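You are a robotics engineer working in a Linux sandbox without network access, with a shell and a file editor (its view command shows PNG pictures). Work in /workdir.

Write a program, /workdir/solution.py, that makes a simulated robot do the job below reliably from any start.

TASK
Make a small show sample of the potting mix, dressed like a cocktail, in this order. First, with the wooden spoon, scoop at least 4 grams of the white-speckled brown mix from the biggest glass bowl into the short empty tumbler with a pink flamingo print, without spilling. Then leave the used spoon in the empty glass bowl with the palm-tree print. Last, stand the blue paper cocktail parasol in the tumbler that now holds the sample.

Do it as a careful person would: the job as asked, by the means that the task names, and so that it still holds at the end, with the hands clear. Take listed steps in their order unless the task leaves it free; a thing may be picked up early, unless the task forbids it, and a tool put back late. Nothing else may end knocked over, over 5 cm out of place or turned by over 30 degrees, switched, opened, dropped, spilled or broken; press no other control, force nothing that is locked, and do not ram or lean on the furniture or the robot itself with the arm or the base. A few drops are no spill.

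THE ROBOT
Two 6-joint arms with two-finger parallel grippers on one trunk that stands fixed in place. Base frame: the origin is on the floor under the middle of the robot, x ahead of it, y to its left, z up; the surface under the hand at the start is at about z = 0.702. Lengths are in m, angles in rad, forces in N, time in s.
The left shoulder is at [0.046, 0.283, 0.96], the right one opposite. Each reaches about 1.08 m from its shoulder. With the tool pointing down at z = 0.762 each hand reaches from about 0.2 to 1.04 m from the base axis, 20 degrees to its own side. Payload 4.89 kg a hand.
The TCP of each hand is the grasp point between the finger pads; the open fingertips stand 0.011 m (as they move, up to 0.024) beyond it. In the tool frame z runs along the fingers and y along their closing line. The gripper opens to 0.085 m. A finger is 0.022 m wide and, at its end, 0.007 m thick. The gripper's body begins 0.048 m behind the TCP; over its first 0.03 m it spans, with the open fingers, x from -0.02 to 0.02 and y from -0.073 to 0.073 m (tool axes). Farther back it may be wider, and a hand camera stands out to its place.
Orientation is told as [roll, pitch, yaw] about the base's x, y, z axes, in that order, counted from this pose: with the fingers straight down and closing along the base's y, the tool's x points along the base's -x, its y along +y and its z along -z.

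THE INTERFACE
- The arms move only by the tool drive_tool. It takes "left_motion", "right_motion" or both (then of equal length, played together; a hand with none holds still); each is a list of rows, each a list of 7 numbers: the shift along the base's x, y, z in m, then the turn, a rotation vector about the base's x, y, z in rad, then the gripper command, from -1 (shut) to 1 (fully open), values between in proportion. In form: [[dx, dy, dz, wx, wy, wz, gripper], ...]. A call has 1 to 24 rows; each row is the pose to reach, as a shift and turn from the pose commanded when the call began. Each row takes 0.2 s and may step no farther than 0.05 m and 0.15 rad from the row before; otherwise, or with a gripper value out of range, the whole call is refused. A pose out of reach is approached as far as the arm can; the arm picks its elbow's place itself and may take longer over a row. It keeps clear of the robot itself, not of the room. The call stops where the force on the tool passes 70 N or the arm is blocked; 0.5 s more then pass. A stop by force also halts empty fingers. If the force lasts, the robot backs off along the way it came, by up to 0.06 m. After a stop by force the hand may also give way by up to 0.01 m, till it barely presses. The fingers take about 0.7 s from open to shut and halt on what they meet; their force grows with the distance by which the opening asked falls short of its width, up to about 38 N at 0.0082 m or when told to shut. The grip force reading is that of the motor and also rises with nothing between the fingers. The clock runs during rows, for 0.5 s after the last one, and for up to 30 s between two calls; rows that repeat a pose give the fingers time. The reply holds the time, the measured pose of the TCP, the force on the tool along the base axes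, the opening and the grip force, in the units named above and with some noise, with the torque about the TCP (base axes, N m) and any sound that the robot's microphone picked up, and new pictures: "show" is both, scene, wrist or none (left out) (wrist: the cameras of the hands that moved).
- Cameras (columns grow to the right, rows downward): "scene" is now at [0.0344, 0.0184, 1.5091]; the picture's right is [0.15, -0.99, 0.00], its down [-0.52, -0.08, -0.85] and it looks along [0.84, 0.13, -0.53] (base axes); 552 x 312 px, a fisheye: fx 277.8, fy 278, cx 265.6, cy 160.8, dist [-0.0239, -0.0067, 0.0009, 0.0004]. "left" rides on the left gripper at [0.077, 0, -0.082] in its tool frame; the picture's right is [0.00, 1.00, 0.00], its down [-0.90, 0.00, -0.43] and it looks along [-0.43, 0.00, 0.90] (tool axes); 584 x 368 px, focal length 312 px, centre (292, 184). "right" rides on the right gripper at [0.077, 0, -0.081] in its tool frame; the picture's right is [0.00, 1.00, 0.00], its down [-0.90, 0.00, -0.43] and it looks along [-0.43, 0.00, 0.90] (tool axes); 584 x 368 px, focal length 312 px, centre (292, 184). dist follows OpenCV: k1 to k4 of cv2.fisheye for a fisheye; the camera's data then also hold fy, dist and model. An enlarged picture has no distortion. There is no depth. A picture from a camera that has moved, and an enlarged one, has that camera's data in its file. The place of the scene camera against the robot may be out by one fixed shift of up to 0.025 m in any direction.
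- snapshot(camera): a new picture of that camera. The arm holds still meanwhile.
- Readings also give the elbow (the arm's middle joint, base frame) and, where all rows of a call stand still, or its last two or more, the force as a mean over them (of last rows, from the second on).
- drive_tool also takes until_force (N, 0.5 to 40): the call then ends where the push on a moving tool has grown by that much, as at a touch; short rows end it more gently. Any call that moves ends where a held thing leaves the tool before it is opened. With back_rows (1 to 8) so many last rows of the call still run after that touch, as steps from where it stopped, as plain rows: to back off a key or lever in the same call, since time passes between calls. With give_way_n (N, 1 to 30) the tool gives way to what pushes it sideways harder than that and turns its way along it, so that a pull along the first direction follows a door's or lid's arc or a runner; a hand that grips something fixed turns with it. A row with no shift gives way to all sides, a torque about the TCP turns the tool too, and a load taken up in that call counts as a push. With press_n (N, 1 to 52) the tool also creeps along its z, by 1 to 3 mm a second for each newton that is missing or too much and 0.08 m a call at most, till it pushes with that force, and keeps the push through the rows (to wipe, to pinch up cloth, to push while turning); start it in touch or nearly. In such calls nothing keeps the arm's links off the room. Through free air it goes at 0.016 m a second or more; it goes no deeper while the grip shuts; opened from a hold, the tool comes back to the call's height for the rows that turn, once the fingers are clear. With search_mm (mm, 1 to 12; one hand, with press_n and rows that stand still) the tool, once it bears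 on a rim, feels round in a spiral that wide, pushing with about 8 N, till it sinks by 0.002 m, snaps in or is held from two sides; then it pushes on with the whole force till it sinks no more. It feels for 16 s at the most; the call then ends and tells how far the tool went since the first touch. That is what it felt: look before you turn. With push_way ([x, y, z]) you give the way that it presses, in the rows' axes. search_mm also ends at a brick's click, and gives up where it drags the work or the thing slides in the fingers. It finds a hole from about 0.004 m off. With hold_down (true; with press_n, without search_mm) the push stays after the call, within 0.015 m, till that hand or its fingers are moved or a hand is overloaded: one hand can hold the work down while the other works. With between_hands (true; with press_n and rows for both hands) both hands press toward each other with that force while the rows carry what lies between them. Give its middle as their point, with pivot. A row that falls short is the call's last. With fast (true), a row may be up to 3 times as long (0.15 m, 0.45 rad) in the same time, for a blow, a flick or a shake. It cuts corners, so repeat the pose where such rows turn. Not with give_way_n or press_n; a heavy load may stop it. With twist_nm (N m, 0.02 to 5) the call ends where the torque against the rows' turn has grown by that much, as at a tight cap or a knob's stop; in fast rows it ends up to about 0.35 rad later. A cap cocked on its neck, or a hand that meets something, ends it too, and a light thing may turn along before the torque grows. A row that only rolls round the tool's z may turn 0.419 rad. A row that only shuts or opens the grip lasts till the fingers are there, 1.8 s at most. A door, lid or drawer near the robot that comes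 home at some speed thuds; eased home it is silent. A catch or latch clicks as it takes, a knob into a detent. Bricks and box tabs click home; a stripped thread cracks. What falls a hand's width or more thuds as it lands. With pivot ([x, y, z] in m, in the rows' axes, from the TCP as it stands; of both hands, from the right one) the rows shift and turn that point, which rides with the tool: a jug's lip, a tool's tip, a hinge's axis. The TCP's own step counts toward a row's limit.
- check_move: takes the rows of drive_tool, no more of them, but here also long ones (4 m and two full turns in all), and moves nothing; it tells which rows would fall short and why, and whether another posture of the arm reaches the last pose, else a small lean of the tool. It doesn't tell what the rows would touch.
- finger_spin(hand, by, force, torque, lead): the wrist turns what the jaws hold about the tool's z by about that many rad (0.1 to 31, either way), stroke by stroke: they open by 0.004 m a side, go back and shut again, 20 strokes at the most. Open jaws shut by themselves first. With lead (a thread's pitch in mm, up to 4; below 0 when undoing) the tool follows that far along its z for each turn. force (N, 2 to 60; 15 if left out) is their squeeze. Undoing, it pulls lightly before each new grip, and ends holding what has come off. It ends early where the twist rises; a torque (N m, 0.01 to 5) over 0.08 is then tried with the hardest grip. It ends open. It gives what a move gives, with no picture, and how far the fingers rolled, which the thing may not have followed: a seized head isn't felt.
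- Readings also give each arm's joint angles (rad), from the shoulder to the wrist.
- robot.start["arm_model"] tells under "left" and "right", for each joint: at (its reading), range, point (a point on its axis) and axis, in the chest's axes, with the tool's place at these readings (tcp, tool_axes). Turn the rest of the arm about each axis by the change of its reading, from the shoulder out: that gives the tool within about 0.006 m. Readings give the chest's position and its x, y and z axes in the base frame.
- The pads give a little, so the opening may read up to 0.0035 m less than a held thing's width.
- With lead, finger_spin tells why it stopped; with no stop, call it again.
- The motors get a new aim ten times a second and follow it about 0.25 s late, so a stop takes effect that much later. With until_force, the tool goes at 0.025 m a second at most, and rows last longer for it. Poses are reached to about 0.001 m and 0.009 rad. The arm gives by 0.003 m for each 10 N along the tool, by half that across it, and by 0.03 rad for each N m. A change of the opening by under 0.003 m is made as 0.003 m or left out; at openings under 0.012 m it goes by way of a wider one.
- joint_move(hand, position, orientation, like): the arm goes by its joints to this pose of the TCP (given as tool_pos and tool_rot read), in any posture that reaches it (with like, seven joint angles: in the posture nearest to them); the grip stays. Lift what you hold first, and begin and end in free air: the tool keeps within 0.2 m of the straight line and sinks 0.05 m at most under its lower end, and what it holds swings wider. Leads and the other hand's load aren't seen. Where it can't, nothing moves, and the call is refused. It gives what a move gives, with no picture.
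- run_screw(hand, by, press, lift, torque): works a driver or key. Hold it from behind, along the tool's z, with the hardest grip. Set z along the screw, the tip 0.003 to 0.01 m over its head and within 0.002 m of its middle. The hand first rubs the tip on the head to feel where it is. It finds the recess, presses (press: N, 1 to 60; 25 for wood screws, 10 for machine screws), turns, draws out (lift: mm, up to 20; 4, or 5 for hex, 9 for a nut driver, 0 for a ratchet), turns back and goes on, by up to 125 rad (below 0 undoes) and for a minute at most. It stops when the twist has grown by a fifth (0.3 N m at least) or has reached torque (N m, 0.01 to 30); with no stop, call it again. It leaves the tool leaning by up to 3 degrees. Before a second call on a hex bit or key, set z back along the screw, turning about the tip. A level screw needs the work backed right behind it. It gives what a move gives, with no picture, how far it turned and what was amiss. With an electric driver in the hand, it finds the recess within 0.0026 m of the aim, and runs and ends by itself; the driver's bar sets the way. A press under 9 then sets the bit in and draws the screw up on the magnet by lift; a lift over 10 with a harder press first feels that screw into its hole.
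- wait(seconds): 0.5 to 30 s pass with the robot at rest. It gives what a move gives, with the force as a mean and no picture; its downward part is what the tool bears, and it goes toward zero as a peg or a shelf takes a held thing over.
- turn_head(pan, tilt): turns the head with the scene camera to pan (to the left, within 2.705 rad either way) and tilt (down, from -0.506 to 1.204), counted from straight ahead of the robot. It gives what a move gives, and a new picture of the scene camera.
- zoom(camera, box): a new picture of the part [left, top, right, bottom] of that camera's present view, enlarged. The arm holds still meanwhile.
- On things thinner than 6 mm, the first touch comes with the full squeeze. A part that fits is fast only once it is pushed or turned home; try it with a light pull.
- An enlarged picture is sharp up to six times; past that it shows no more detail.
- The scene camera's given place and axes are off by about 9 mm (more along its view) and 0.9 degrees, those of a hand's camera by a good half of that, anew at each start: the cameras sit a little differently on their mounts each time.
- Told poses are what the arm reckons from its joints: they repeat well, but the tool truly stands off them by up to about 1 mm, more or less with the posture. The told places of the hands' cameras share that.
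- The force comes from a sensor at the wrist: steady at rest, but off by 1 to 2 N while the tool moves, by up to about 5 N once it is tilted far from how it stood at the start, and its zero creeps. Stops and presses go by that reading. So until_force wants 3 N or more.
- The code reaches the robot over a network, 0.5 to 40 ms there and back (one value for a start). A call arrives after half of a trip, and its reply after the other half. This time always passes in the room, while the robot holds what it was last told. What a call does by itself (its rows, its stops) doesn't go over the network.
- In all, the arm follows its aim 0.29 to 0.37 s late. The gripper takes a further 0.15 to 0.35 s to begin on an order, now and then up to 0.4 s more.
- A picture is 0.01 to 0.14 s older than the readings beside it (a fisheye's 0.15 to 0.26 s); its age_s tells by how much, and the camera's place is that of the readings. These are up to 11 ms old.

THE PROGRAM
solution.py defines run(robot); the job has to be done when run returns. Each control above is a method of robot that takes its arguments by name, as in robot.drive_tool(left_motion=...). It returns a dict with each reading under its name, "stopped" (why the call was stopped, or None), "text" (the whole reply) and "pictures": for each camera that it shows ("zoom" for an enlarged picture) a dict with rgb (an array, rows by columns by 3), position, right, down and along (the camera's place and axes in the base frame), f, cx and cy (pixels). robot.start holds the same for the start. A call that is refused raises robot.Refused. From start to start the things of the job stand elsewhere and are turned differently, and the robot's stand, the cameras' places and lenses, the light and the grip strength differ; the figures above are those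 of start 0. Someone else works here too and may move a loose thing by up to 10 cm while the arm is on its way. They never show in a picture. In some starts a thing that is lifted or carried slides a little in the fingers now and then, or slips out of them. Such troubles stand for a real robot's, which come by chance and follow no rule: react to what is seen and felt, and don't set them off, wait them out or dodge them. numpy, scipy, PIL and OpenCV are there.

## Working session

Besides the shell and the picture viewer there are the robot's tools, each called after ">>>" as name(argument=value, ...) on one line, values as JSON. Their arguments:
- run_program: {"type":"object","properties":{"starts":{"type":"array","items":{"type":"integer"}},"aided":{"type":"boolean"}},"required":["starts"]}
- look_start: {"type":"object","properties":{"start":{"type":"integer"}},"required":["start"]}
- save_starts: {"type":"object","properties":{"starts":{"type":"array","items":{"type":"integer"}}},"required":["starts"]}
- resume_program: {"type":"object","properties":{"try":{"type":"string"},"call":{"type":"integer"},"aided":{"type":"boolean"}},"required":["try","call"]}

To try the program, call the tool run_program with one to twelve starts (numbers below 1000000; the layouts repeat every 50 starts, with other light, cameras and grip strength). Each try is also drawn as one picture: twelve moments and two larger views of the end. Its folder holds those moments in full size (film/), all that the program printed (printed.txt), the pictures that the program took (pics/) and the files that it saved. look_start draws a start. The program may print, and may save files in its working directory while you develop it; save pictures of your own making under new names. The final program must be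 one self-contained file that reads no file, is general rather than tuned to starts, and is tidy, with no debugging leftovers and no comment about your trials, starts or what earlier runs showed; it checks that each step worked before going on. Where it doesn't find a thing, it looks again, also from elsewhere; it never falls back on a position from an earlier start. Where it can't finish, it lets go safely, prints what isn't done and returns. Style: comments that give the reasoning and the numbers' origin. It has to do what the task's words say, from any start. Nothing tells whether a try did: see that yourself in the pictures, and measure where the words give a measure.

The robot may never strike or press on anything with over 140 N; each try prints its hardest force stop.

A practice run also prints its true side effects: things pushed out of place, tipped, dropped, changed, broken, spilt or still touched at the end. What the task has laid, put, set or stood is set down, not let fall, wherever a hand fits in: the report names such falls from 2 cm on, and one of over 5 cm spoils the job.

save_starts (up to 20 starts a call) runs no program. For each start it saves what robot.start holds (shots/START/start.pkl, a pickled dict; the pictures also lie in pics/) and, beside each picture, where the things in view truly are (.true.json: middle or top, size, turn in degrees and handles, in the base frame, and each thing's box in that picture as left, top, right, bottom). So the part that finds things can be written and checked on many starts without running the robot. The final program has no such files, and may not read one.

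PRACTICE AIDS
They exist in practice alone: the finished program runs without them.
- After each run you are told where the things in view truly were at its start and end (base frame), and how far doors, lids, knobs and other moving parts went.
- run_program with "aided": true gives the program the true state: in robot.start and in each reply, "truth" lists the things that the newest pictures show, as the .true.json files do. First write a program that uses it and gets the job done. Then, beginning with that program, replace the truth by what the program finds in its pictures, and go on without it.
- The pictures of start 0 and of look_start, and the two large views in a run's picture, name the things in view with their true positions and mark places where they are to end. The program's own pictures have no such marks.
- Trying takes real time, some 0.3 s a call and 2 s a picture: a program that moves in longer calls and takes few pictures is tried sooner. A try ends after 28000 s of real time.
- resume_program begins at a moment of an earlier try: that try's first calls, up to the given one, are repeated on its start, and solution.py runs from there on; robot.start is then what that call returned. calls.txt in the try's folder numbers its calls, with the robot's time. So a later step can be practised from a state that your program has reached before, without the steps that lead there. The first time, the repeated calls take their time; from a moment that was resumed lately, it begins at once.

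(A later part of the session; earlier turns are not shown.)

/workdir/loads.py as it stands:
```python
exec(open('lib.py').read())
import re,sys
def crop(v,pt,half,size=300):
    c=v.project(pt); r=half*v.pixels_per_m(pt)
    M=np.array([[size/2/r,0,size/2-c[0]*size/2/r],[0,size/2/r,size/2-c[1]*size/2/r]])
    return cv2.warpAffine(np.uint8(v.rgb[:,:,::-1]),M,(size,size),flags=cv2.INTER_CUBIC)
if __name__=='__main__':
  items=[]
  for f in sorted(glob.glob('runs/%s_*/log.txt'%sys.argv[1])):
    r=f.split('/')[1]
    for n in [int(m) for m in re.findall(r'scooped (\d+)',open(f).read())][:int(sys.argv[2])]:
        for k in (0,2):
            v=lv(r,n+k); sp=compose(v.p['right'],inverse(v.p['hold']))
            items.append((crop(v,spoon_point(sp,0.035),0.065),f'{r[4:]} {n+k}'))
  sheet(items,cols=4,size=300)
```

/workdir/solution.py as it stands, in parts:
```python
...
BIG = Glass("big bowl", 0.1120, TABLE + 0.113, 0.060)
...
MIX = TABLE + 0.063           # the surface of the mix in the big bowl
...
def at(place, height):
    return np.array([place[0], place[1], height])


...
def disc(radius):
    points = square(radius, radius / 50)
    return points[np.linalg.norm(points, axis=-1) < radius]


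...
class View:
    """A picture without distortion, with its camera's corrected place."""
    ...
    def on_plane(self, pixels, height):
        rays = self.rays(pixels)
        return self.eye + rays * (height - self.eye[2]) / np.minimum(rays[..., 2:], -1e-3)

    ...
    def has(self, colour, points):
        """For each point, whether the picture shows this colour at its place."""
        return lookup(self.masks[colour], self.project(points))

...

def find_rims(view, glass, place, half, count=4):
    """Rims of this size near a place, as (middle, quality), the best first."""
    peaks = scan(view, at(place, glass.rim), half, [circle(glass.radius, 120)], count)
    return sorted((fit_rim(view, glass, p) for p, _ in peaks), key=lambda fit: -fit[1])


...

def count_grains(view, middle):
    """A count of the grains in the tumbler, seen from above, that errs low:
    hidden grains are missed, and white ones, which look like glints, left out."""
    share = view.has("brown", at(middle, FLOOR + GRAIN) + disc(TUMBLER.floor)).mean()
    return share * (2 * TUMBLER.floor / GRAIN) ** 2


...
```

```bash
cd /workdir; cat rep.py | head -80; ls runs/112_start631534; ls runs/112_start631534/pics | wc -l; sed -n 1,12p runs/112_start631534/calls.txt | cut -c1-250
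```

```text
exec(open('loads.py').read().split("if __name__")[0])
items=[]
for f in sorted(glob.glob('runs/%s_*/log.txt'%sys.argv[1])):
    r=f.split('/')[1]; L=open(f).read().split('\n'); print('==',r)
    for l in L:
        if 'stirrer' in l or 'straw' in l: continue
        if 'wooden spoon' in l and 'lay_spoon' in l and max(abs(int(x)) for x in re.search(r'\[(.*?)\]',l)[1].split())<13: continue
        if 'stop:' in l and 'force' in l and 'grip_spoon' in l: continue
        if re.search('MOVED|stop:|text:|False|None|Trace|Error',l) or re.search(r'track \d+ [a-z ]+ [1-9]',l): print('  ',re.sub(' +',' ',l)[:150])
    hs=[l for l in L if re.search(r'^ *[\d.]+ +(hold|grip True|laid|spoon) ',l) and 'err' in l]
    E=np.array([[int(x) for x in re.search(r'err c \[(.*?)\]',l)[1].split(',')] for l in hs]) if hs else np.zeros((1,3))
    print('   err range',E.min(0),E.max(0),[re.sub(' +',' ',l)[:62] for l in L if 'canopy' in l][-1:])
    for m in re.finditer(r'count (\d+) ([\d.]+)',open(f).read()):
        v=lv(r,int(m[1])); items.append((crop(v,at(v.p['places']['tumbler'],0.73),0.06,260),f'{r[9:]}: {m[2]}'))
sheet(items,cols=6,size=260)
calls.txt
film
film.png
pics
printed.txt
solution.py
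184
1 1.2 s turn_head
2 1.3 s check_move
3 4.1 s drive_tool
4 4.1 s snapshot
5 4.2 s check_move
6 5.2 s drive_tool
7 5.3 s snapshot
8 5.3 s check_move
9 6.8 s drive_tool
10 6.8 s snapshot
11 6.9 s check_move
12 6.9 s check_move
```

View /workdir/runs/112_start58319/film.png

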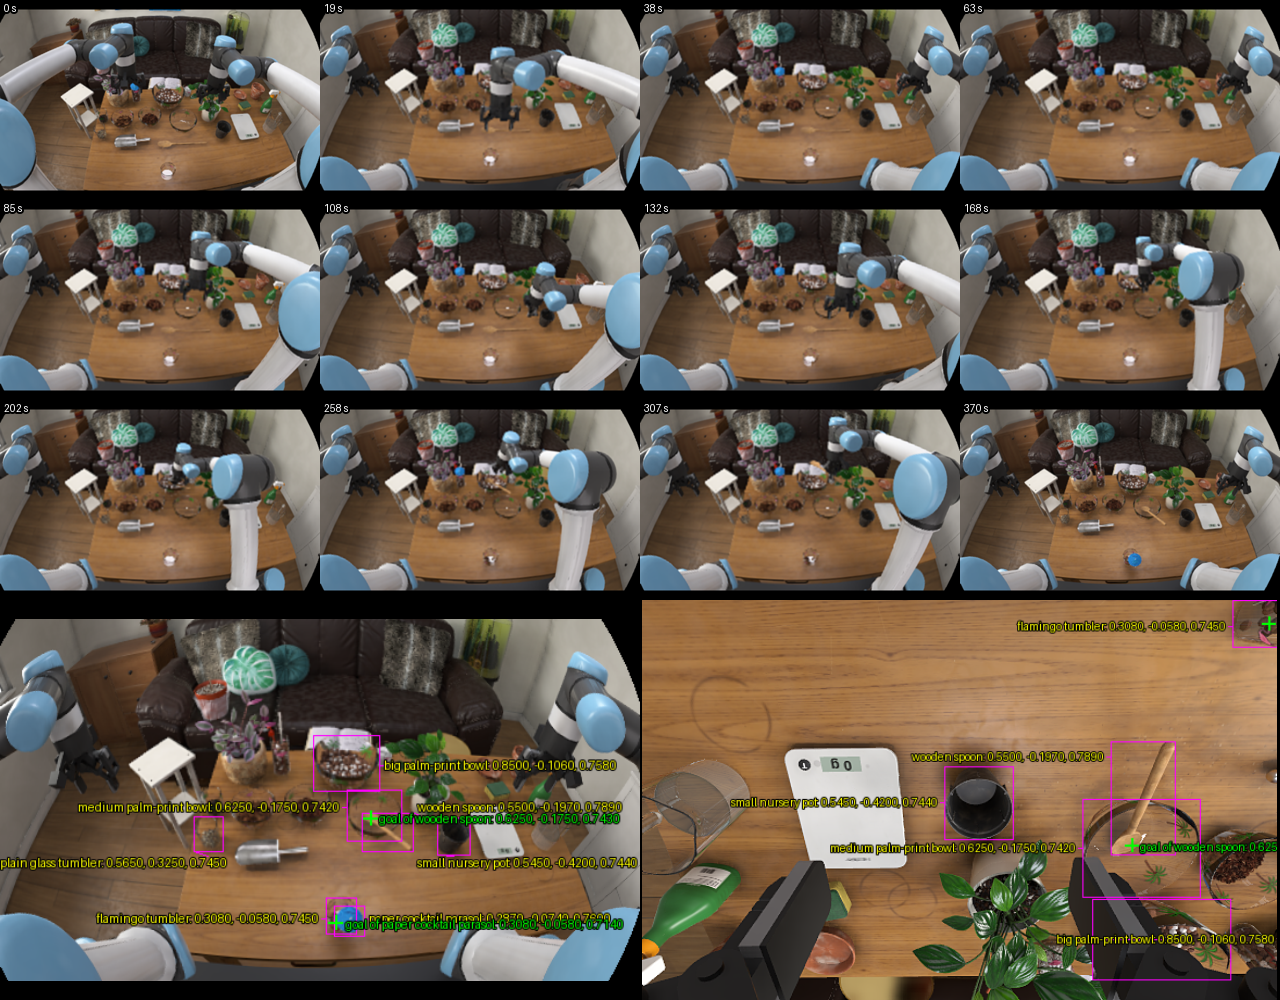

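```bash
cd /workdir; ls runs/112_start631534/pics | head -20; cat runs/112_start631534/pics/$(ls runs/112_start631534/pics | grep json | sed -n 30p); cat pp.py; sed -n 1,40p loads.py
```

```text
000_left.json
000_left.png
000_right.json
000_right.png
000_scene.json
000_scene.png
001_scene.json
001_scene.png
004_left.json
004_left.png
007_left.json
007_left.png
011_left.json
011_left.png
018_right.json
018_right.png
021_right.json
021_right.png
024_right.json
024_right.png
{"position": [0.0172, 0.0001, 1.4756], "right": [0.0004, -1.0, 0.0], "down": [-0.7502, -0.0003, -0.6612], "along": [0.6612, 0.0003, -0.7502], "f": 1104.2, "cx": 220.1, "cy": 476.6, "age_s": 0.191}import sys,glob,cv2,numpy as np,os
r,lo,hi=sys.argv[1],int(sys.argv[2]),int(sys.argv[3]); S=int(sys.argv[4]) if len(sys.argv)>4 else 220
fs=[f for f in sorted(glob.glob(f'runs/{r}/pics/*.png')) if lo<=int(os.path.basename(f)[:3])<=hi]
ims=[]
for f in fs:
    im=cv2.imread(f); k=S/max(im.shape[:2]); im=cv2.resize(im,None,fx=k,fy=k,interpolation=cv2.INTER_AREA)
    c=np.zeros((S,S,3),np.uint8); c[:im.shape[0],:im.shape[1]]=im[:S,:S]; cv2.putText(c,os.path.basename(f)[:-4],(2,14),0,0.5,(0,255,255),1); ims.append(c)
n=1560//S
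ims+= [0*ims[0]]*(-len(ims)%n)
cv2.imwrite('view/a.png',np.vstack([np.hstack(ims[i:i+n]) for i in range(0,len(ims),n)])); print(len(fs))
exec(open('lib.py').read())
import re,sys
def crop(v,pt,half,size=300):
    c=v.project(pt); r=half*v.pixels_per_m(pt)
    M=np.array([[size/2/r,0,size/2-c[0]*size/2/r],[0,size/2/r,size/2-c[1]*size/2/r]])
    return cv2.warpAffine(np.uint8(v.rgb[:,:,::-1]),M,(size,size),flags=cv2.INTER_CUBIC)
if __name__=='__main__':
  items=[]
  for f in sorted(glob.glob('runs/%s_*/log.txt'%sys.argv[1])):
    r=f.split('/')[1]
    for n in [int(m) for m in re.findall(r'scooped (\d+)',open(f).read())][:int(sys.argv[2])]:
        for k in (0,2):
            v=lv(r,n+k); sp=compose(v.p['right'],inverse(v.p['hold']))
            items.append((crop(v,spoon_point(sp,0.035),0.065),f'{r[4:]} {n+k}'))
  sheet(items,cols=4,size=300)
```

```bash
cd /workdir; cat > gr.py <<'EOF'
# sheet of the left hand's close-ups of the tumbler (final-build runs)
import sys,glob,json,os,cv2,numpy as np
src=open('solution.py').read()
ns={}; exec(src,ns)
ims=[]
for d in sorted(glob.glob('runs/%s_*'%sys.argv[1])):
    for f in sorted(glob.glob(d+'/pics/*_zoom.json')):
        j=json.load(open(f)); p=np.array(j['position']); a=np.array(j['along'])
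        if p[2]>1.3 or p[2]<1.05 or p[0]>0.55: continue
        im=cv2.imread(f[:-4]+'png'); j['rgb']=im[:,:,::-1]
        v=ns['View'](j); h,w=im.shape[:2]
        c=v.on_plane(np.array([w/2,h/2]),0.787)
        if c[0]>0.55: continue
        half=np.linalg.norm(v.on_plane(np.array([0,h/2]),0.787)-c)
        if half>0.058: continue
        pl,q=ns['find_rims'](v,ns['TUMBLER'],c,0.02)[0]
        n=ns['count_grains'](v,pl)
        S=380
        im=cv2.resize(im,(S,S),interpolation=cv2.INTER_AREA)
        cv2.putText(im,'%s %s n=%.1f'%(d.split('start')[1],os.path.basename(f)[:3],n),(3,16),0,0.55,(0,255,255),2)
        ims.append(im); print(d,os.path.basename(f),round(n,1),round(q,2))
n=5
for k in range(0,len(ims),10):
    part=ims[k:k+10]; part+=[0*ims[0]]*(-len(part)%n)
    cv2.imwrite('view/g%d.png'%(k//10),np.vstack([np.hstack(part[i:i+n]) for i in range(0,len(part),n)]))
EOF
python3 gr.py 112
```

```text
(no output)
```

```bash
cd /workdir; ls runs/112_start759225/pics | grep json | tr '\n' ' '; python3 - <<'EOF'
import glob,json,numpy as np
for f in sorted(glob.glob('/workdir/runs/112_start759225/pics/*.json')):
    j=json.load(open(f))
    if j['position'][2]<1.4: print(f[-16:],j['position'],j['f'])
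EOF
```

```text
000_left.json 000_right.json 000_scene.json 001_scene.json 004_left.json 007_left.json 010_left.json 017_right.json 020_right.json 024_right.json 028_zoom.json 029_zoom.json 036_right.json 042_right.json 049_right.json 053_zoom.json 054_zoom.json 056_zoom.json 057_zoom.json 058_zoom.json 065_right.json 069_right.json 077_zoom.json 080_zoom.json 084_zoom.json 087_zoom.json 090_zoom.json 096_zoom.json 103_zoom.json 109_zoom.json 112_zoom.json 124_right.json 129_right.json 137_zoom.json 140_zoom.json 143_zoom.json 147_zoom.json 150_zoom.json 153_zoom.json 159_zoom.json 162_zoom.json 176_zoom.json 179_zoom.json 192_zoom.json 195_zoom.json 207_zoom.json 208_zoom.json 218_right.json 222_right.json 228_zoom.json 231_zoom.json 234_zoom.json 237_zoom.json 241_zoom.json 244_zoom.json 251_zoom.json 254_zoom.json 266_right.json 270_right.json 274_zoom.json 275_zoom.json 281_zoom.json 286_zoom.json 294_zoom.json 297_zoom.json 300_zoom.json 304_zoom.json 308_zoom.json 309_zoom.json 317_zoom.json 318_zoom.json 321_zoom.json 322_zoom.json 336_zoom.json 340_zoom.json 341_zoom.json cs/000_left.json [0.4487, 0.1937, 1.1873] 311.6
s/000_right.json [0.6069, -0.341, 1.1591] 311.6
cs/004_left.json [0.3418, 0.3005, 1.1896] 311.6
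cs/007_left.json [0.3641, 0.3802, 1.1912] 311.6
cs/010_left.json [0.3322, 0.4495, 1.1881] 311.6
s/017_right.json [0.342, -0.2996, 1.1906] 311.6
s/020_right.json [0.3644, -0.3803, 1.1921] 311.6
s/024_right.json [0.3305, -0.4492, 1.1891] 311.6
s/036_right.json [0.3456, 0.0454, 1.0878] 311.6
s/042_right.json [0.5637, -0.1098, 1.08] 311.6
s/049_right.json [0.6985, -0.0427, 1.0798] 311.6
s/065_right.json [0.4692, -0.1123, 1.0805] 311.6
s/069_right.json [0.3695, -0.109, 1.0796] 311.6
s/124_right.json [0.656, -0.0838, 1.0801] 311.6
s/129_right.json [0.6908, -0.1772, 1.0803] 311.6
cs/208_zoom.json [0.3403, 0.0273, 1.0857] 1102.7
s/218_right.json [0.6555, -0.083, 1.0796] 311.6
s/222_right.json [0.6925, -0.1764, 1.0799] 311.6
s/266_right.json [0.523, -0.1492, 1.0819] 311.6
s/270_right.json [0.5565, -0.2429, 1.082] 311.6
cs/281_zoom.json [0.6771, 0.1545, 1.1558] 460.6
cs/286_zoom.json [0.6468, 0.0346, 1.1551] 1092.2
cs/294_zoom.json [0.7211, 0.1421, 1.0044] 796.4
cs/297_zoom.json [0.7455, 0.1462, 0.965] 647.9
cs/300_zoom.json [0.7724, 0.1591, 0.9449] 523.7
cs/304_zoom.json [0.7821, 0.1594, 0.9245] 458.7
cs/309_zoom.json [0.6775, 0.1467, 0.8481] 464.3
cs/317_zoom.json [0.2294, 0.0046, 1.0161] 464.3
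cs/321_zoom.json [0.2675, 0.0262, 0.9997] 464.3
cs/336_zoom.json [0.3154, 0.0101, 1.0924] 460.6
cs/340_zoom.json [0.2846, -0.11, 1.0918] 843.3
```

```bash
cd /workdir; sed -i "s/if half>0.058: continue/if j['f']<1000 or p[2]>1.1: continue/" gr.py; sed -i "s/im=cv2.resize(im,(S,S),interpolation=cv2.INTER_AREA)/im=cv2.resize(im[:,max(0,(w-h)\/\/2):(w+h)\/\/2],(S,S),interpolation=cv2.INTER_AREA)/" gr.py; python3 gr.py 112
```

```text
runs/112_start182381 209_zoom.json 13.5 0.75
runs/112_start232163 209_zoom.json 13.9 0.72
runs/112_start242838 245_zoom.json 12.1 0.7
runs/112_start384672 209_zoom.json 11.3 0.75
runs/112_start384672 301_zoom.json 17.2 0.73
runs/112_start403929 209_zoom.json 12.4 0.68
runs/112_start403929 299_zoom.json 15.7 0.69
runs/112_start47123 209_zoom.json 11.5 0.78
runs/112_start47123 299_zoom.json 16.8 0.77
runs/112_start58319 189_zoom.json 0.1 0.72
runs/112_start58319 341_zoom.json 14.1 0.7
runs/112_start631534 210_zoom.json 10.7 0.74
runs/112_start631534 300_zoom.json 17.5 0.73
runs/112_start696378 208_zoom.json 15.6 0.74
runs/112_start759225 208_zoom.json 16.6 0.73
runs/112_start762670 247_zoom.json 13.3 0.74
runs/112_start970524 236_zoom.json 12.8 0.75
```

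View /workdir/view/g0.png

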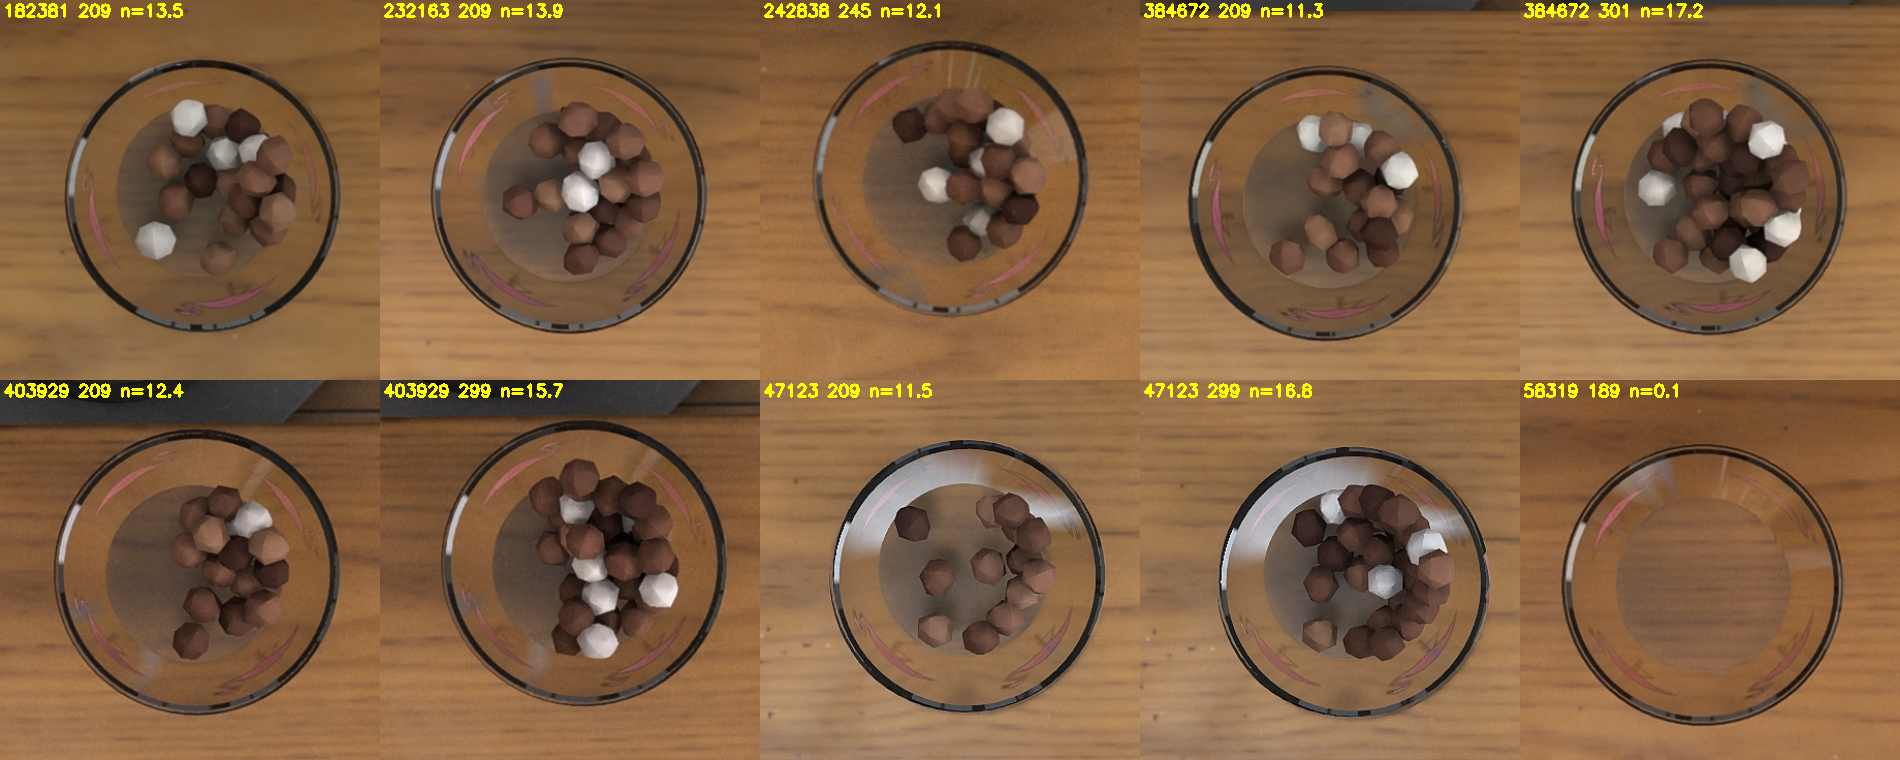

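View /workdir/view/g1.png

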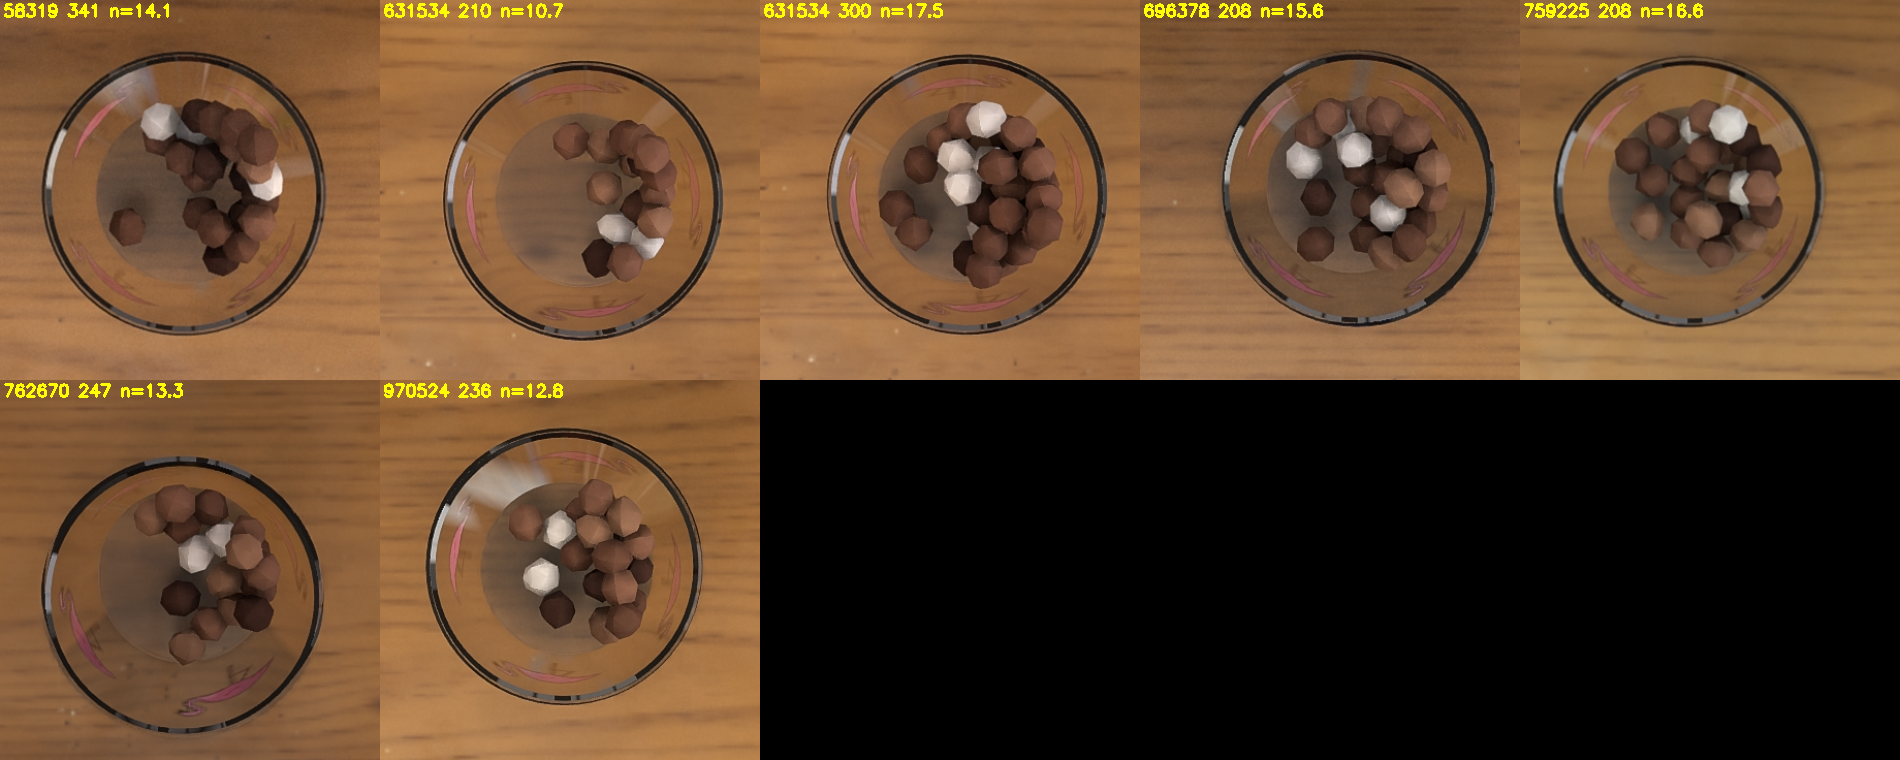

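```bash
cd /workdir; for s in 58319 242838 970524 762670; do echo == $s; awk '{print $1,$2,$4}' runs/112_start$s/calls.txt | grep -v check_move | awk '{printf "%s:%s:%s ",$1,$2,substr($3,1,4)} END{print ""}' | cut -c1-4200; done; python3 pp.py 112_start58319 25 200 195
```

```text
== 58319
1:1.1:turn 3:3.8:driv 4:3.8:snap 6:4.9:driv 7:4.9:snap 9:6.4:driv 10:6.5:snap 13:8.4:driv 15:10.5:driv 16:10.5:snap 18:11.6:driv 19:11.6:snap 21:13.2:driv 22:13.2:snap 25:15.1:driv 26:15.1:zoom 27:15.2:zoom 32:18.8:driv 33:18.8:snap 38:21.6:driv 39:21.7:snap 42:25.2:driv 43:25.2:zoom 44:25.3:zoom 49:27.9:driv 50:27.9:snap 53:30.2:driv 58:34.0:driv 59:34.0:snap 62:37.8:driv 67:40.6:driv 68:40.6:snap 71:43.3:driv 76:46.2:driv 77:46.2:snap 80:48.9:driv 85:53.0:driv 86:53.0:snap 89:56.9:driv 94:60.2:driv 95:60.2:snap 98:63.3:driv 103:66.8:driv 104:66.8:snap 107:70.1:driv 112:74.6:driv 113:74.6:snap 116:79.0:driv 117:79.0:zoom 118:79.0:zoom 119:79.1:zoom 120:79.8:zoom 121:79.9:zoom 126:84.7:driv 127:84.7:snap 130:86.6:driv 131:86.6:snap 136:91.2:driv 137:95.2:driv 138:95.2:zoom 140:96.4:driv 141:96.5:zoom 143:97.6:driv 144:97.7:zoom 146:98.8:driv 147:98.9:zoom 149:100.0:driv 150:100.1:zoom 152:102.4:driv 154:103.5:driv 155:103.5:zoom 156:105.5:driv 158:106.6:driv 160:108.4:driv 163:112.3:driv 164:116.2:driv 169:120.7:driv 170:120.8:zoom 171:120.8:zoom 174:125.4:driv 175:125.4:zoom 176:125.5:zoom 181:130.3:driv 182:130.3:snap 185:132.1:driv 186:132.1:snap 191:136.6:driv 192:140.7:driv 193:140.7:zoom 195:141.9:driv 196:141.9:zoom 198:143.1:driv 199:143.1:zoom 201:144.3:driv 202:144.3:zoom 204:145.5:driv 205:145.5:zoom 207:147.8:driv 209:148.9:driv 210:148.9:zoom 211:151.1:driv 213:152.2:driv 215:154.7:driv 216:154.7:zoom 219:158.7:driv 220:162.6:driv 221:162.6:zoom 223:164.2:driv 224:164.3:zoom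 226:167.9:driv 227:169.8:driv 229:171.3:driv 234:173.2:driv 235:173.3:snap 238:175.2:driv 239:175.2:snap 246:177.4:driv 247:177.5:zoom 249:178.6:driv 250:178.7:zoom 252:179.8:driv 253:179.8:zoom 255:181.0:driv 256:181.0:zoom 258:182.2:driv 259:182.2:zoom 261:184.2:driv 262:184.2:zoom 263:186.7:driv 266:190.1:driv 267:193.3:driv 268:193.4:zoom 270:195.8:driv 271:195.8:zoom 273:202.5:driv 274:207.4:driv 276:211.1:driv 277:214.8:driv 280:218.5:driv 281:222.2:driv 282:222.2:zoom 284:223.4:driv 285:223.4:zoom 287:228.8:driv 288:234.1:driv 290:239.0:driv 293:244.2:driv 294:249.2:driv 295:249.2:zoom 297:250.9:driv 298:250.9:zoom 300:254.3:driv 301:256.4:driv 303:257.9:driv 308:262.5:driv 309:262.5:zoom 310:262.6:zoom 313:267.1:driv 318:269.5:driv 319:269.5:snap 322:273.9:driv 323:273.9:zoom 324:274.0:zoom 329:280.4:driv 330:280.5:snap 335:282.7:driv 336:282.7:snap 341:287.2:driv 342:287.2:snap 347:288.7:driv 348:288.8:snap 351:290.7:driv 352:290.7:snap 357:293.5:driv 358:293.5:zoom 360:294.7:driv 361:294.7:zoom 363:295.9:driv 364:295.9:zoom 366:297.1:driv 367:297.1:zoom 369:298.2:driv 370:298.3:zoom 372:300.2:driv 373:300.2:zoom 374:302.4:driv 377:306.5:driv 378:310.6:driv 379:310.6:zoom 381:312.2:driv 382:312.3:zoom 384:316.3:driv 385:318.1:driv 387:319.7:driv 392:321.6:driv 393:321.6:snap 396:323.6:driv 397:323.6:snap 400:326.5:driv 401:326.5:zoom 402:326.5:zoom 407:330.7:driv 408:330.7:zoom 411:332.2:driv 412:332.3:zoom 419:334.9:driv 420:334.9:zoom 422:336.3:driv 423:336.3:zoom 425:337.5:driv 426:337.5:zoom 428:339.1:driv 429:341.2:driv 430:341.2:zoom 432:346.4:driv 433:346.4:zoom 434:346.4:zoom 441:350.8:driv 442:350.8:zoom 443:350.9:zoom 445:352.0:driv 446:352.1:zoom 447:352.1:zoom 449:353.3:driv 451:355.9:driv 452:357.8:driv 454:359.3:driv 459:361.9:driv 460:361.9:zoom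 463:363.4:driv 464:363.4:zoom 465:364.0:zoom 468:369.6:driv 
== 242838
1:1.2:turn 3:4.0:driv 4:4.1:snap 6:5.3:driv 7:5.4:snap 9:6.8:driv 10:6.9:snap 13:8.8:driv 15:11.9:driv 16:11.9:snap 18:13.0:driv 19:13.0:snap 21:14.5:driv 22:14.6:snap 25:16.5:driv 26:16.5:zoom 27:16.6:zoom 32:20.8:driv 33:20.8:snap 38:23.5:driv 39:23.5:snap 44:25.8:driv 45:25.8:snap 48:30.6:driv 49:30.6:zoom 50:30.7:zoom 51:30.7:zoom 52:31.6:zoom 53:31.7:zoom 58:36.7:driv 59:36.8:snap 62:38.6:driv 63:38.7:snap 68:43.5:driv 69:47.7:driv 70:47.7:zoom 72:49.0:driv 73:49.0:zoom 75:50.2:driv 76:50.3:zoom 78:51.5:driv 79:51.5:zoom 81:52.8:driv 82:52.8:zoom 84:54.7:driv 89:59.1:driv 90:63.4:driv 91:63.4:snap 94:65.3:driv 95:65.3:snap 100:70.0:driv 101:74.2:driv 102:74.3:zoom 104:75.4:driv 105:75.5:zoom 107:76.7:driv 108:76.7:zoom 110:77.8:driv 111:77.9:zoom 113:79.0:driv 114:79.1:zoom 116:81.4:driv 118:82.5:driv 119:82.5:zoom 120:84.8:driv 122:85.9:driv 124:88.4:driv 125:88.4:zoom 128:94.0:driv 129:99.5:driv 130:99.5:zoom 132:101.1:driv 133:101.2:zoom 135:104.5:driv 136:106.6:driv 138:108.0:driv 143:110.0:driv 144:110.1:snap 147:112.0:driv 148:112.0:snap 155:114.5:driv 156:114.5:zoom 158:115.7:driv 159:115.7:zoom 161:116.9:driv 162:116.9:zoom 164:118.1:driv 165:118.2:zoom 167:119.4:driv 168:119.4:zoom 170:121.4:driv 171:121.4:zoom 172:123.7:driv 175:125.5:driv 176:125.5:zoom 178:127.9:driv 179:127.9:zoom 181:134.6:driv 182:139.4:driv 184:143.1:driv 185:146.9:driv 188:151.0:driv 189:155.1:driv 190:155.1:zoom 192:156.3:driv 193:156.3:zoom 195:161.7:driv 196:167.0:driv 198:171.8:driv 201:177.0:driv 202:182.0:driv 203:182.1:zoom 205:183.8:driv 206:183.9:zoom 208:187.2:driv 209:189.2:driv 211:190.7:driv 216:195.1:driv 217:195.2:zoom 218:195.2:zoom 221:199.6:driv 226:202.0:driv 227:202.0:snap 230:204.0:driv 231:204.0:snap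 236:206.7:driv 237:206.7:zoom 239:207.9:driv 240:207.9:zoom 242:209.1:driv 243:209.2:zoom 245:210.3:driv 246:210.4:zoom 248:211.6:driv 249:211.6:zoom 251:213.6:driv 252:213.6:zoom 253:216.0:driv 256:220.1:driv 257:224.1:driv 258:224.2:zoom 260:226.4:driv 261:226.4:zoom 263:230.5:driv 264:232.3:driv 266:233.8:driv 271:236.2:driv 272:236.2:snap 275:238.1:driv 276:238.2:snap 279:241.3:driv 280:241.3:zoom 281:241.3:zoom 286:245.4:driv 287:245.4:zoom 290:246.9:driv 291:247.0:zoom 298:249.6:driv 299:249.6:zoom 301:250.8:driv 302:250.8:zoom 304:251.9:driv 305:252.0:zoom 307:253.6:driv 308:255.4:driv 309:255.4:zoom 311:260.8:driv 312:260.8:zoom 313:260.8:zoom 320:265.6:driv 321:265.6:zoom 322:265.7:zoom 324:266.8:driv 325:266.9:zoom 326:266.9:zoom 328:268.1:driv 330:270.7:driv 331:272.5:driv 333:274.0:driv 338:276.6:driv 339:276.6:zoom 342:278.2:driv 343:278.2:zoom 344:278.7:zoom 347:284.1:driv 
== 970524
1:1.1:turn 3:4.2:driv 4:4.2:snap 6:5.3:driv 7:5.3:snap 9:6.8:driv 10:6.8:snap 13:8.7:driv 15:11.6:driv 16:11.6:snap 18:12.7:driv 19:12.7:snap 21:14.2:driv 22:14.2:snap 25:16.2:driv 26:16.2:zoom 27:16.2:zoom 32:20.6:driv 33:20.6:snap 38:23.4:driv 39:23.4:snap 44:25.6:driv 45:25.6:snap 48:30.2:driv 49:30.2:zoom 50:30.2:zoom 51:30.2:zoom 52:31.1:zoom 53:31.1:zoom 58:35.3:driv 59:35.3:snap 62:37.2:driv 63:37.2:snap 68:41.6:driv 69:45.7:driv 70:45.7:zoom 72:46.9:driv 73:46.9:zoom 75:48.0:driv 76:48.0:zoom 78:49.2:driv 83:53.3:driv 84:57.4:driv 85:57.4:snap 88:59.3:driv 89:59.3:snap 94:63.9:driv 95:67.9:driv 96:67.9:zoom 98:69.1:driv 99:69.1:zoom 101:70.3:driv 102:70.3:zoom 104:71.5:driv 105:71.5:zoom 107:72.6:driv 108:72.6:zoom 110:74.9:driv 112:76.0:driv 113:76.0:zoom 114:78.2:driv 116:79.3:driv 118:81.8:driv 119:81.8:zoom 122:85.8:driv 123:89.7:driv 124:89.7:zoom 126:91.3:driv 127:91.3:zoom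 129:94.7:driv 130:96.5:driv 132:98.0:driv 137:100.0:driv 138:100.0:snap 141:101.9:driv 142:101.9:snap 149:104.0:driv 150:104.0:zoom 152:105.2:driv 153:105.2:zoom 155:106.4:driv 156:106.4:zoom 158:107.5:driv 159:107.5:zoom 161:108.7:driv 162:108.7:zoom 164:110.7:driv 165:110.7:zoom 166:113.0:driv 169:114.7:driv 170:114.7:zoom 172:117.3:driv 173:117.3:zoom 175:124.0:driv 176:128.9:driv 178:132.6:driv 179:136.2:driv 182:140.3:driv 183:144.4:driv 184:144.4:zoom 186:145.7:driv 187:145.7:zoom 189:151.1:driv 190:156.4:driv 192:161.3:driv 195:166.4:driv 196:171.5:driv 197:171.5:zoom 199:173.1:driv 200:173.1:zoom 202:176.4:driv 203:178.5:driv 205:180.0:driv 210:184.1:driv 211:184.2:zoom 212:184.2:zoom 215:188.4:driv 220:190.5:driv 221:190.5:snap 224:192.5:driv 225:192.5:snap 230:194.9:driv 231:195.0:zoom 233:196.1:driv 234:196.1:zoom 236:197.3:driv 237:197.3:zoom 239:198.5:driv 240:198.5:zoom 242:199.6:driv 243:199.6:zoom 245:201.6:driv 246:201.6:zoom 247:204.0:driv 250:207.9:driv 251:211.8:driv 252:211.8:zoom 254:214.2:driv 255:214.2:zoom 257:218.3:driv 258:220.4:driv 260:221.8:driv 265:224.2:driv 266:224.2:snap 269:226.1:driv 270:226.1:snap 273:229.1:driv 274:229.1:zoom 275:229.1:zoom 280:233.2:driv 281:233.2:zoom 284:234.8:driv 285:234.8:zoom 292:237.2:driv 293:237.2:zoom 295:238.3:driv 296:238.3:zoom 298:239.5:driv 299:239.5:zoom 301:241.1:driv 302:243.2:driv 303:243.2:zoom 304:245.3:driv 306:246.8:driv 311:248.3:driv 312:248.3:zoom 315:249.8:driv 316:249.8:zoom 317:250.4:zoom 324:252.7:driv 325:252.7:zoom 327:253.9:driv 328:253.9:zoom 330:255.0:driv 331:255.0:zoom 333:256.6:driv 334:258.5:driv 335:258.5:zoom 337:263.8:driv 338:263.8:zoom 339:263.9:zoom 346:268.0:driv 347:268.0:zoom 348:268.1:zoom 350:269.2:driv 351:269.2:zoom 352:269.3:zoom 354:270.4:driv 356:273.0:driv 357:275.1:driv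 359:276.6:driv 364:279.1:driv 365:279.1:zoom 368:280.7:driv 369:280.7:zoom 370:281.2:zoom 373:286.4:driv 
== 762670
1:1.3:turn 3:3.9:driv 4:3.9:snap 6:4.9:driv 7:4.9:snap 9:6.3:driv 10:6.4:snap 13:8.2:driv 15:10.2:driv 16:10.2:snap 18:11.3:driv 19:11.3:snap 21:12.7:driv 22:12.7:snap 25:14.6:driv 26:14.6:zoom 27:14.6:zoom 32:18.2:driv 33:18.2:snap 38:20.5:driv 39:20.5:snap 44:22.6:driv 45:22.7:snap 48:27.2:driv 49:27.2:zoom 50:27.2:zoom 51:27.2:zoom 52:28.1:zoom 53:28.1:zoom 58:32.5:driv 59:32.5:snap 62:34.2:driv 63:34.2:snap 68:38.5:driv 69:42.3:driv 70:42.3:zoom 72:43.5:driv 73:43.6:zoom 75:44.7:driv 76:44.7:zoom 78:45.8:driv 79:45.8:zoom 81:47.0:driv 82:47.0:zoom 84:48.8:driv 89:52.9:driv 90:56.9:driv 91:56.9:snap 94:58.7:driv 95:58.7:snap 104:62.9:driv 105:66.7:driv 106:66.7:zoom 108:67.8:driv 109:67.8:zoom 111:68.9:driv 112:68.9:zoom 114:70.0:driv 115:70.0:zoom 117:71.1:driv 118:71.1:zoom 120:73.4:driv 122:74.4:driv 123:74.4:zoom 124:76.3:driv 126:77.3:driv 128:79.7:driv 129:79.7:zoom 132:83.8:driv 133:87.6:driv 134:87.6:zoom 136:89.2:driv 137:89.2:zoom 139:92.5:driv 140:94.3:driv 142:95.7:driv 147:98.5:driv 148:98.5:snap 151:100.4:driv 152:100.4:snap 159:102.5:driv 160:102.5:zoom 162:103.6:driv 163:103.6:zoom 165:104.8:driv 166:104.8:zoom 168:105.9:driv 169:105.9:zoom 171:107.0:driv 172:107.0:zoom 174:109.0:driv 175:109.0:zoom 176:111.5:driv 179:113.1:driv 180:113.1:zoom 182:115.4:driv 183:115.4:zoom 185:122.0:driv 186:126.8:driv 188:130.4:driv 189:134.0:driv 192:138.0:driv 193:142.0:driv 194:142.0:zoom 196:143.2:driv 197:143.2:zoom 199:148.6:driv 200:153.8:driv 202:158.6:driv 205:163.8:driv 206:169.0:driv 207:169.0:zoom 209:170.5:driv 210:170.6:zoom 212:173.8:driv 213:175.8:driv 215:177.2:driv 220:181.9:driv 221:181.9:zoom 222:181.9:zoom 225:186.6:driv 230:188.5:driv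 231:188.5:snap 234:190.4:driv 235:190.4:snap 245:192.9:driv 246:192.9:zoom 248:194.1:driv 249:194.1:zoom 251:195.3:driv 252:195.3:zoom 254:196.4:driv 255:196.4:zoom 257:197.7:driv 258:197.7:zoom 260:199.6:driv 261:199.6:zoom 262:202.1:driv 265:206.1:driv 266:210.2:driv 267:210.2:zoom 269:211.7:driv 270:211.7:zoom 272:215.6:driv 273:217.4:driv 275:218.8:driv 280:220.5:driv 281:220.5:snap 284:222.4:driv 285:222.4:snap 288:225.6:driv 289:225.6:zoom 290:225.6:zoom 295:230.1:driv 296:230.1:zoom 299:232.4:driv 300:232.4:zoom 307:235.7:driv 308:235.7:zoom 310:236.8:driv 311:236.8:zoom 313:238.0:driv 314:238.0:zoom 316:239.6:driv 317:241.4:driv 318:241.4:zoom 320:246.4:driv 321:246.4:zoom 322:246.5:zoom 329:250.5:driv 330:250.6:zoom 331:250.6:zoom 333:251.7:driv 334:251.7:zoom 335:251.7:zoom 337:252.8:driv 339:255.3:driv 340:257.1:driv 342:258.5:driv 347:260.8:driv 348:260.8:zoom 351:262.4:driv 352:262.4:zoom 353:262.8:zoom 360:266.1:driv 361:266.1:zoom 363:267.2:driv 364:267.2:zoom 366:268.3:driv 367:268.3:zoom 369:269.9:driv 370:271.7:driv 371:271.7:zoom 373:275.8:driv 374:275.8:zoom 375:275.8:zoom 382:277.1:driv 383:277.1:zoom 384:277.2:zoom 386:278.2:driv 387:278.2:zoom 388:278.3:zoom 390:279.4:driv 392:281.9:driv 393:283.7:driv 395:285.1:driv 400:286.8:driv 401:286.8:zoom 404:288.4:driv 405:288.4:zoom 406:288.7:zoom 409:294.0:driv 
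31
```

View /workdir/view/a.png

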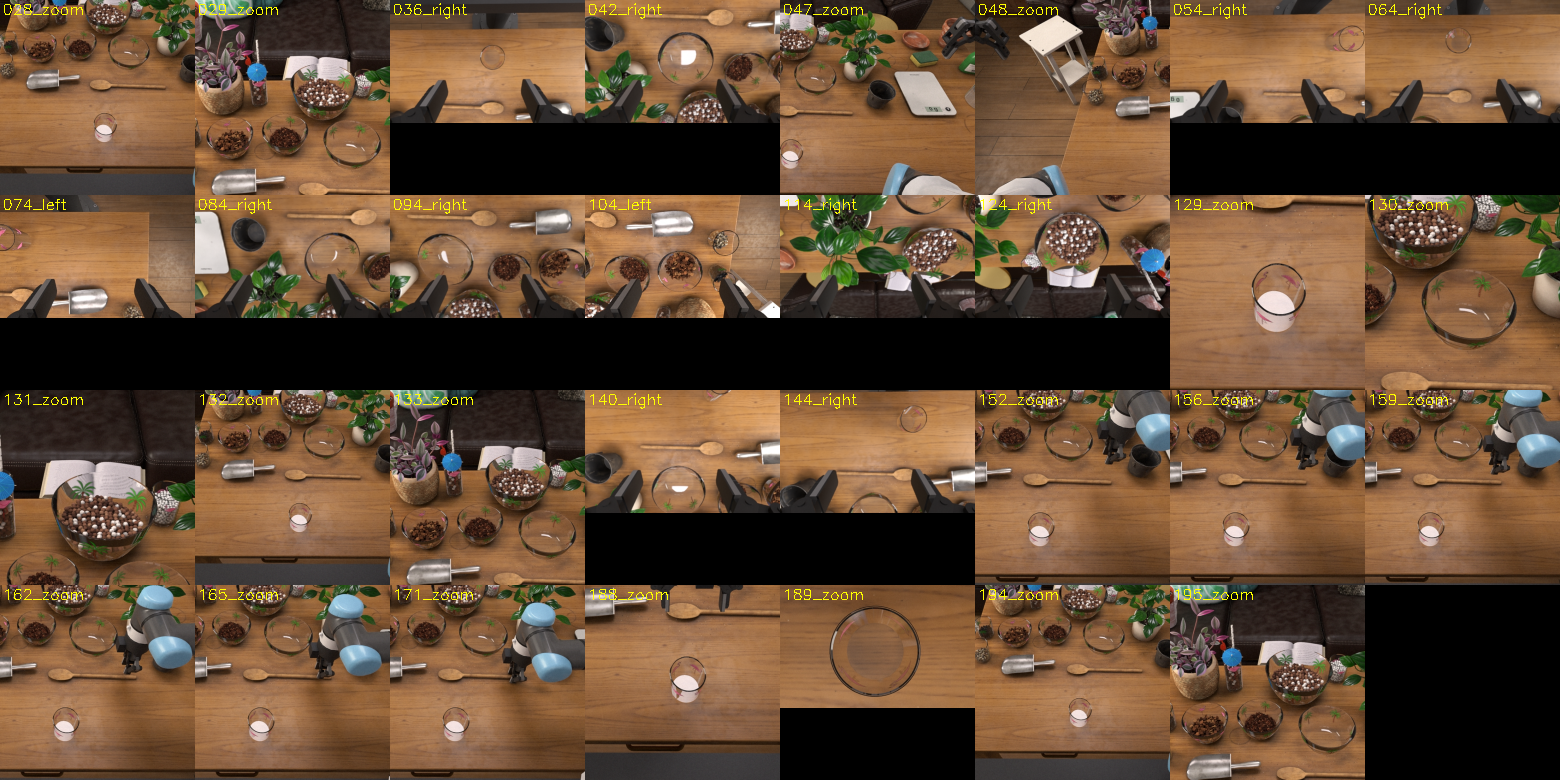

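```bash
cd /workdir; cat > t52.py <<'EOF'
import sys,glob,json,os,cv2,numpy as np
exec(open('solution.py').read())
def lv(r,n):
    f=glob.glob('runs/%s/pics/%03d_*.json'%(r,n))[0]
    j=json.load(open(f)); j['rgb']=cv2.imread(f[:-4]+'png')[:,:,::-1]; return View(j)
if __name__=='__main__':
  for d in sorted(glob.glob('runs/112_*')):
    r=d.split('/')[1]
    n=sorted(int(os.path.basename(f)[:3]) for f in glob.glob(d+'/pics/*_zoom.json'))[1]
    v=lv(r,n)
    place,q=find_rims(v,BIG,(0.80,-0.02),0.3)[0]
    mix=at(place,MIX)+disc(0.07)
    print(r,n,place.round(3),round(q,2),'brown',v.has('brown',mix).mean().round(3),'white',v.has('white',mix).mean().round(3))
  for n in (114,124,131):
    v=lv('112_start58319',n)
    place,q=find_rims(v,BIG,(0.85,-0.1),0.3)[0]
    mix=at(place,MIX)+disc(0.07)
    print(n,place.round(3),round(q,2),'brown',v.has('brown',mix).mean().round(3),'white',v.has('white',mix).mean().round(3))
EOF
python3 t52.py
```

```text
112_start182381 29 [ 0.913 -0.111  0.815] 0.48 brown 0.667 white 0.165
112_start232163 29 [ 0.822 -0.124  0.815] 0.49 brown 0.667 white 0.199
112_start242838 29 [ 0.839 -0.026  0.815] 0.39 brown 0.656 white 0.21
112_start384672 29 [ 0.928 -0.057  0.815] 0.33 brown 0.645 white 0.178
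112_start403929 29 [0.903 0.019 0.815] 0.55 brown 0.658 white 0.2
112_start47123 29 [ 0.886 -0.045  0.815] 0.29 brown 0.621 white 0.198
112_start58319 29 [ 0.809 -0.126  0.815] 0.23 brown 0.58 white 0.175
112_start631534 29 [0.818 0.017 0.815] 0.58 brown 0.713 white 0.191
112_start696378 29 [ 0.904 -0.056  0.815] 0.5 brown 0.624 white 0.196
112_start759225 29 [ 0.9   -0.043  0.815] 0.53 brown 0.664 white 0.189
112_start762670 29 [ 0.949 -0.119  0.815] 0.37 brown 0.659 white 0.163
112_start970524 29 [ 0.875 -0.079  0.815] 0.37 brown 0.658 white 0.195
114 [ 0.844 -0.115  0.815] 0.3 brown 0.706 white 0.234
124 [ 0.846 -0.11   0.815] 0.45 brown 0.715 white 0.224
131 [ 0.809 -0.126  0.815] 0.24 brown 0.608 white 0.182
```

```bash
cd /workdir; cat > ends.py <<'EOF'
# sheet of each run's end: the head's last picture of the tumbler, the left hand's last one, the right hand's last one
import sys,glob,json,os,cv2,numpy as np
ims=[];S=260
for d in sorted(glob.glob('runs/%s_*'%sys.argv[1])):
    fs=sorted(glob.glob(d+'/pics/*.json')); J=[json.load(open(f)) for f in fs]
    head=[f for f,j in zip(fs,J) if j['position'][2]>1.4][-1]
    left=[f for f,j in zip(fs,J) if j['position'][2]<1.4 and 'zoom' in f][-1]
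    right=[f for f in fs if 'right' in os.path.basename(f)][-1]
    for k,f in enumerate((head,left,right)):
        im=cv2.imread(f[:-4]+'png'); h,w=im.shape[:2]
        im=cv2.resize(im[:,max(0,(w-h)//2):(w+h)//2],(S,S),interpolation=cv2.INTER_AREA)
        if k==0: cv2.putText(im,d.split('start')[1],(3,16),0,0.55,(0,255,255),2)
        ims.append(im)
n=6; ims+=[0*ims[0]]*(-len(ims)%n)
cv2.imwrite('view/a.png',np.vstack([np.hstack(ims[i:i+n]) for i in range(0,len(ims),n)]))
EOF
python3 ends.py 112
```

```text
(no output)
```

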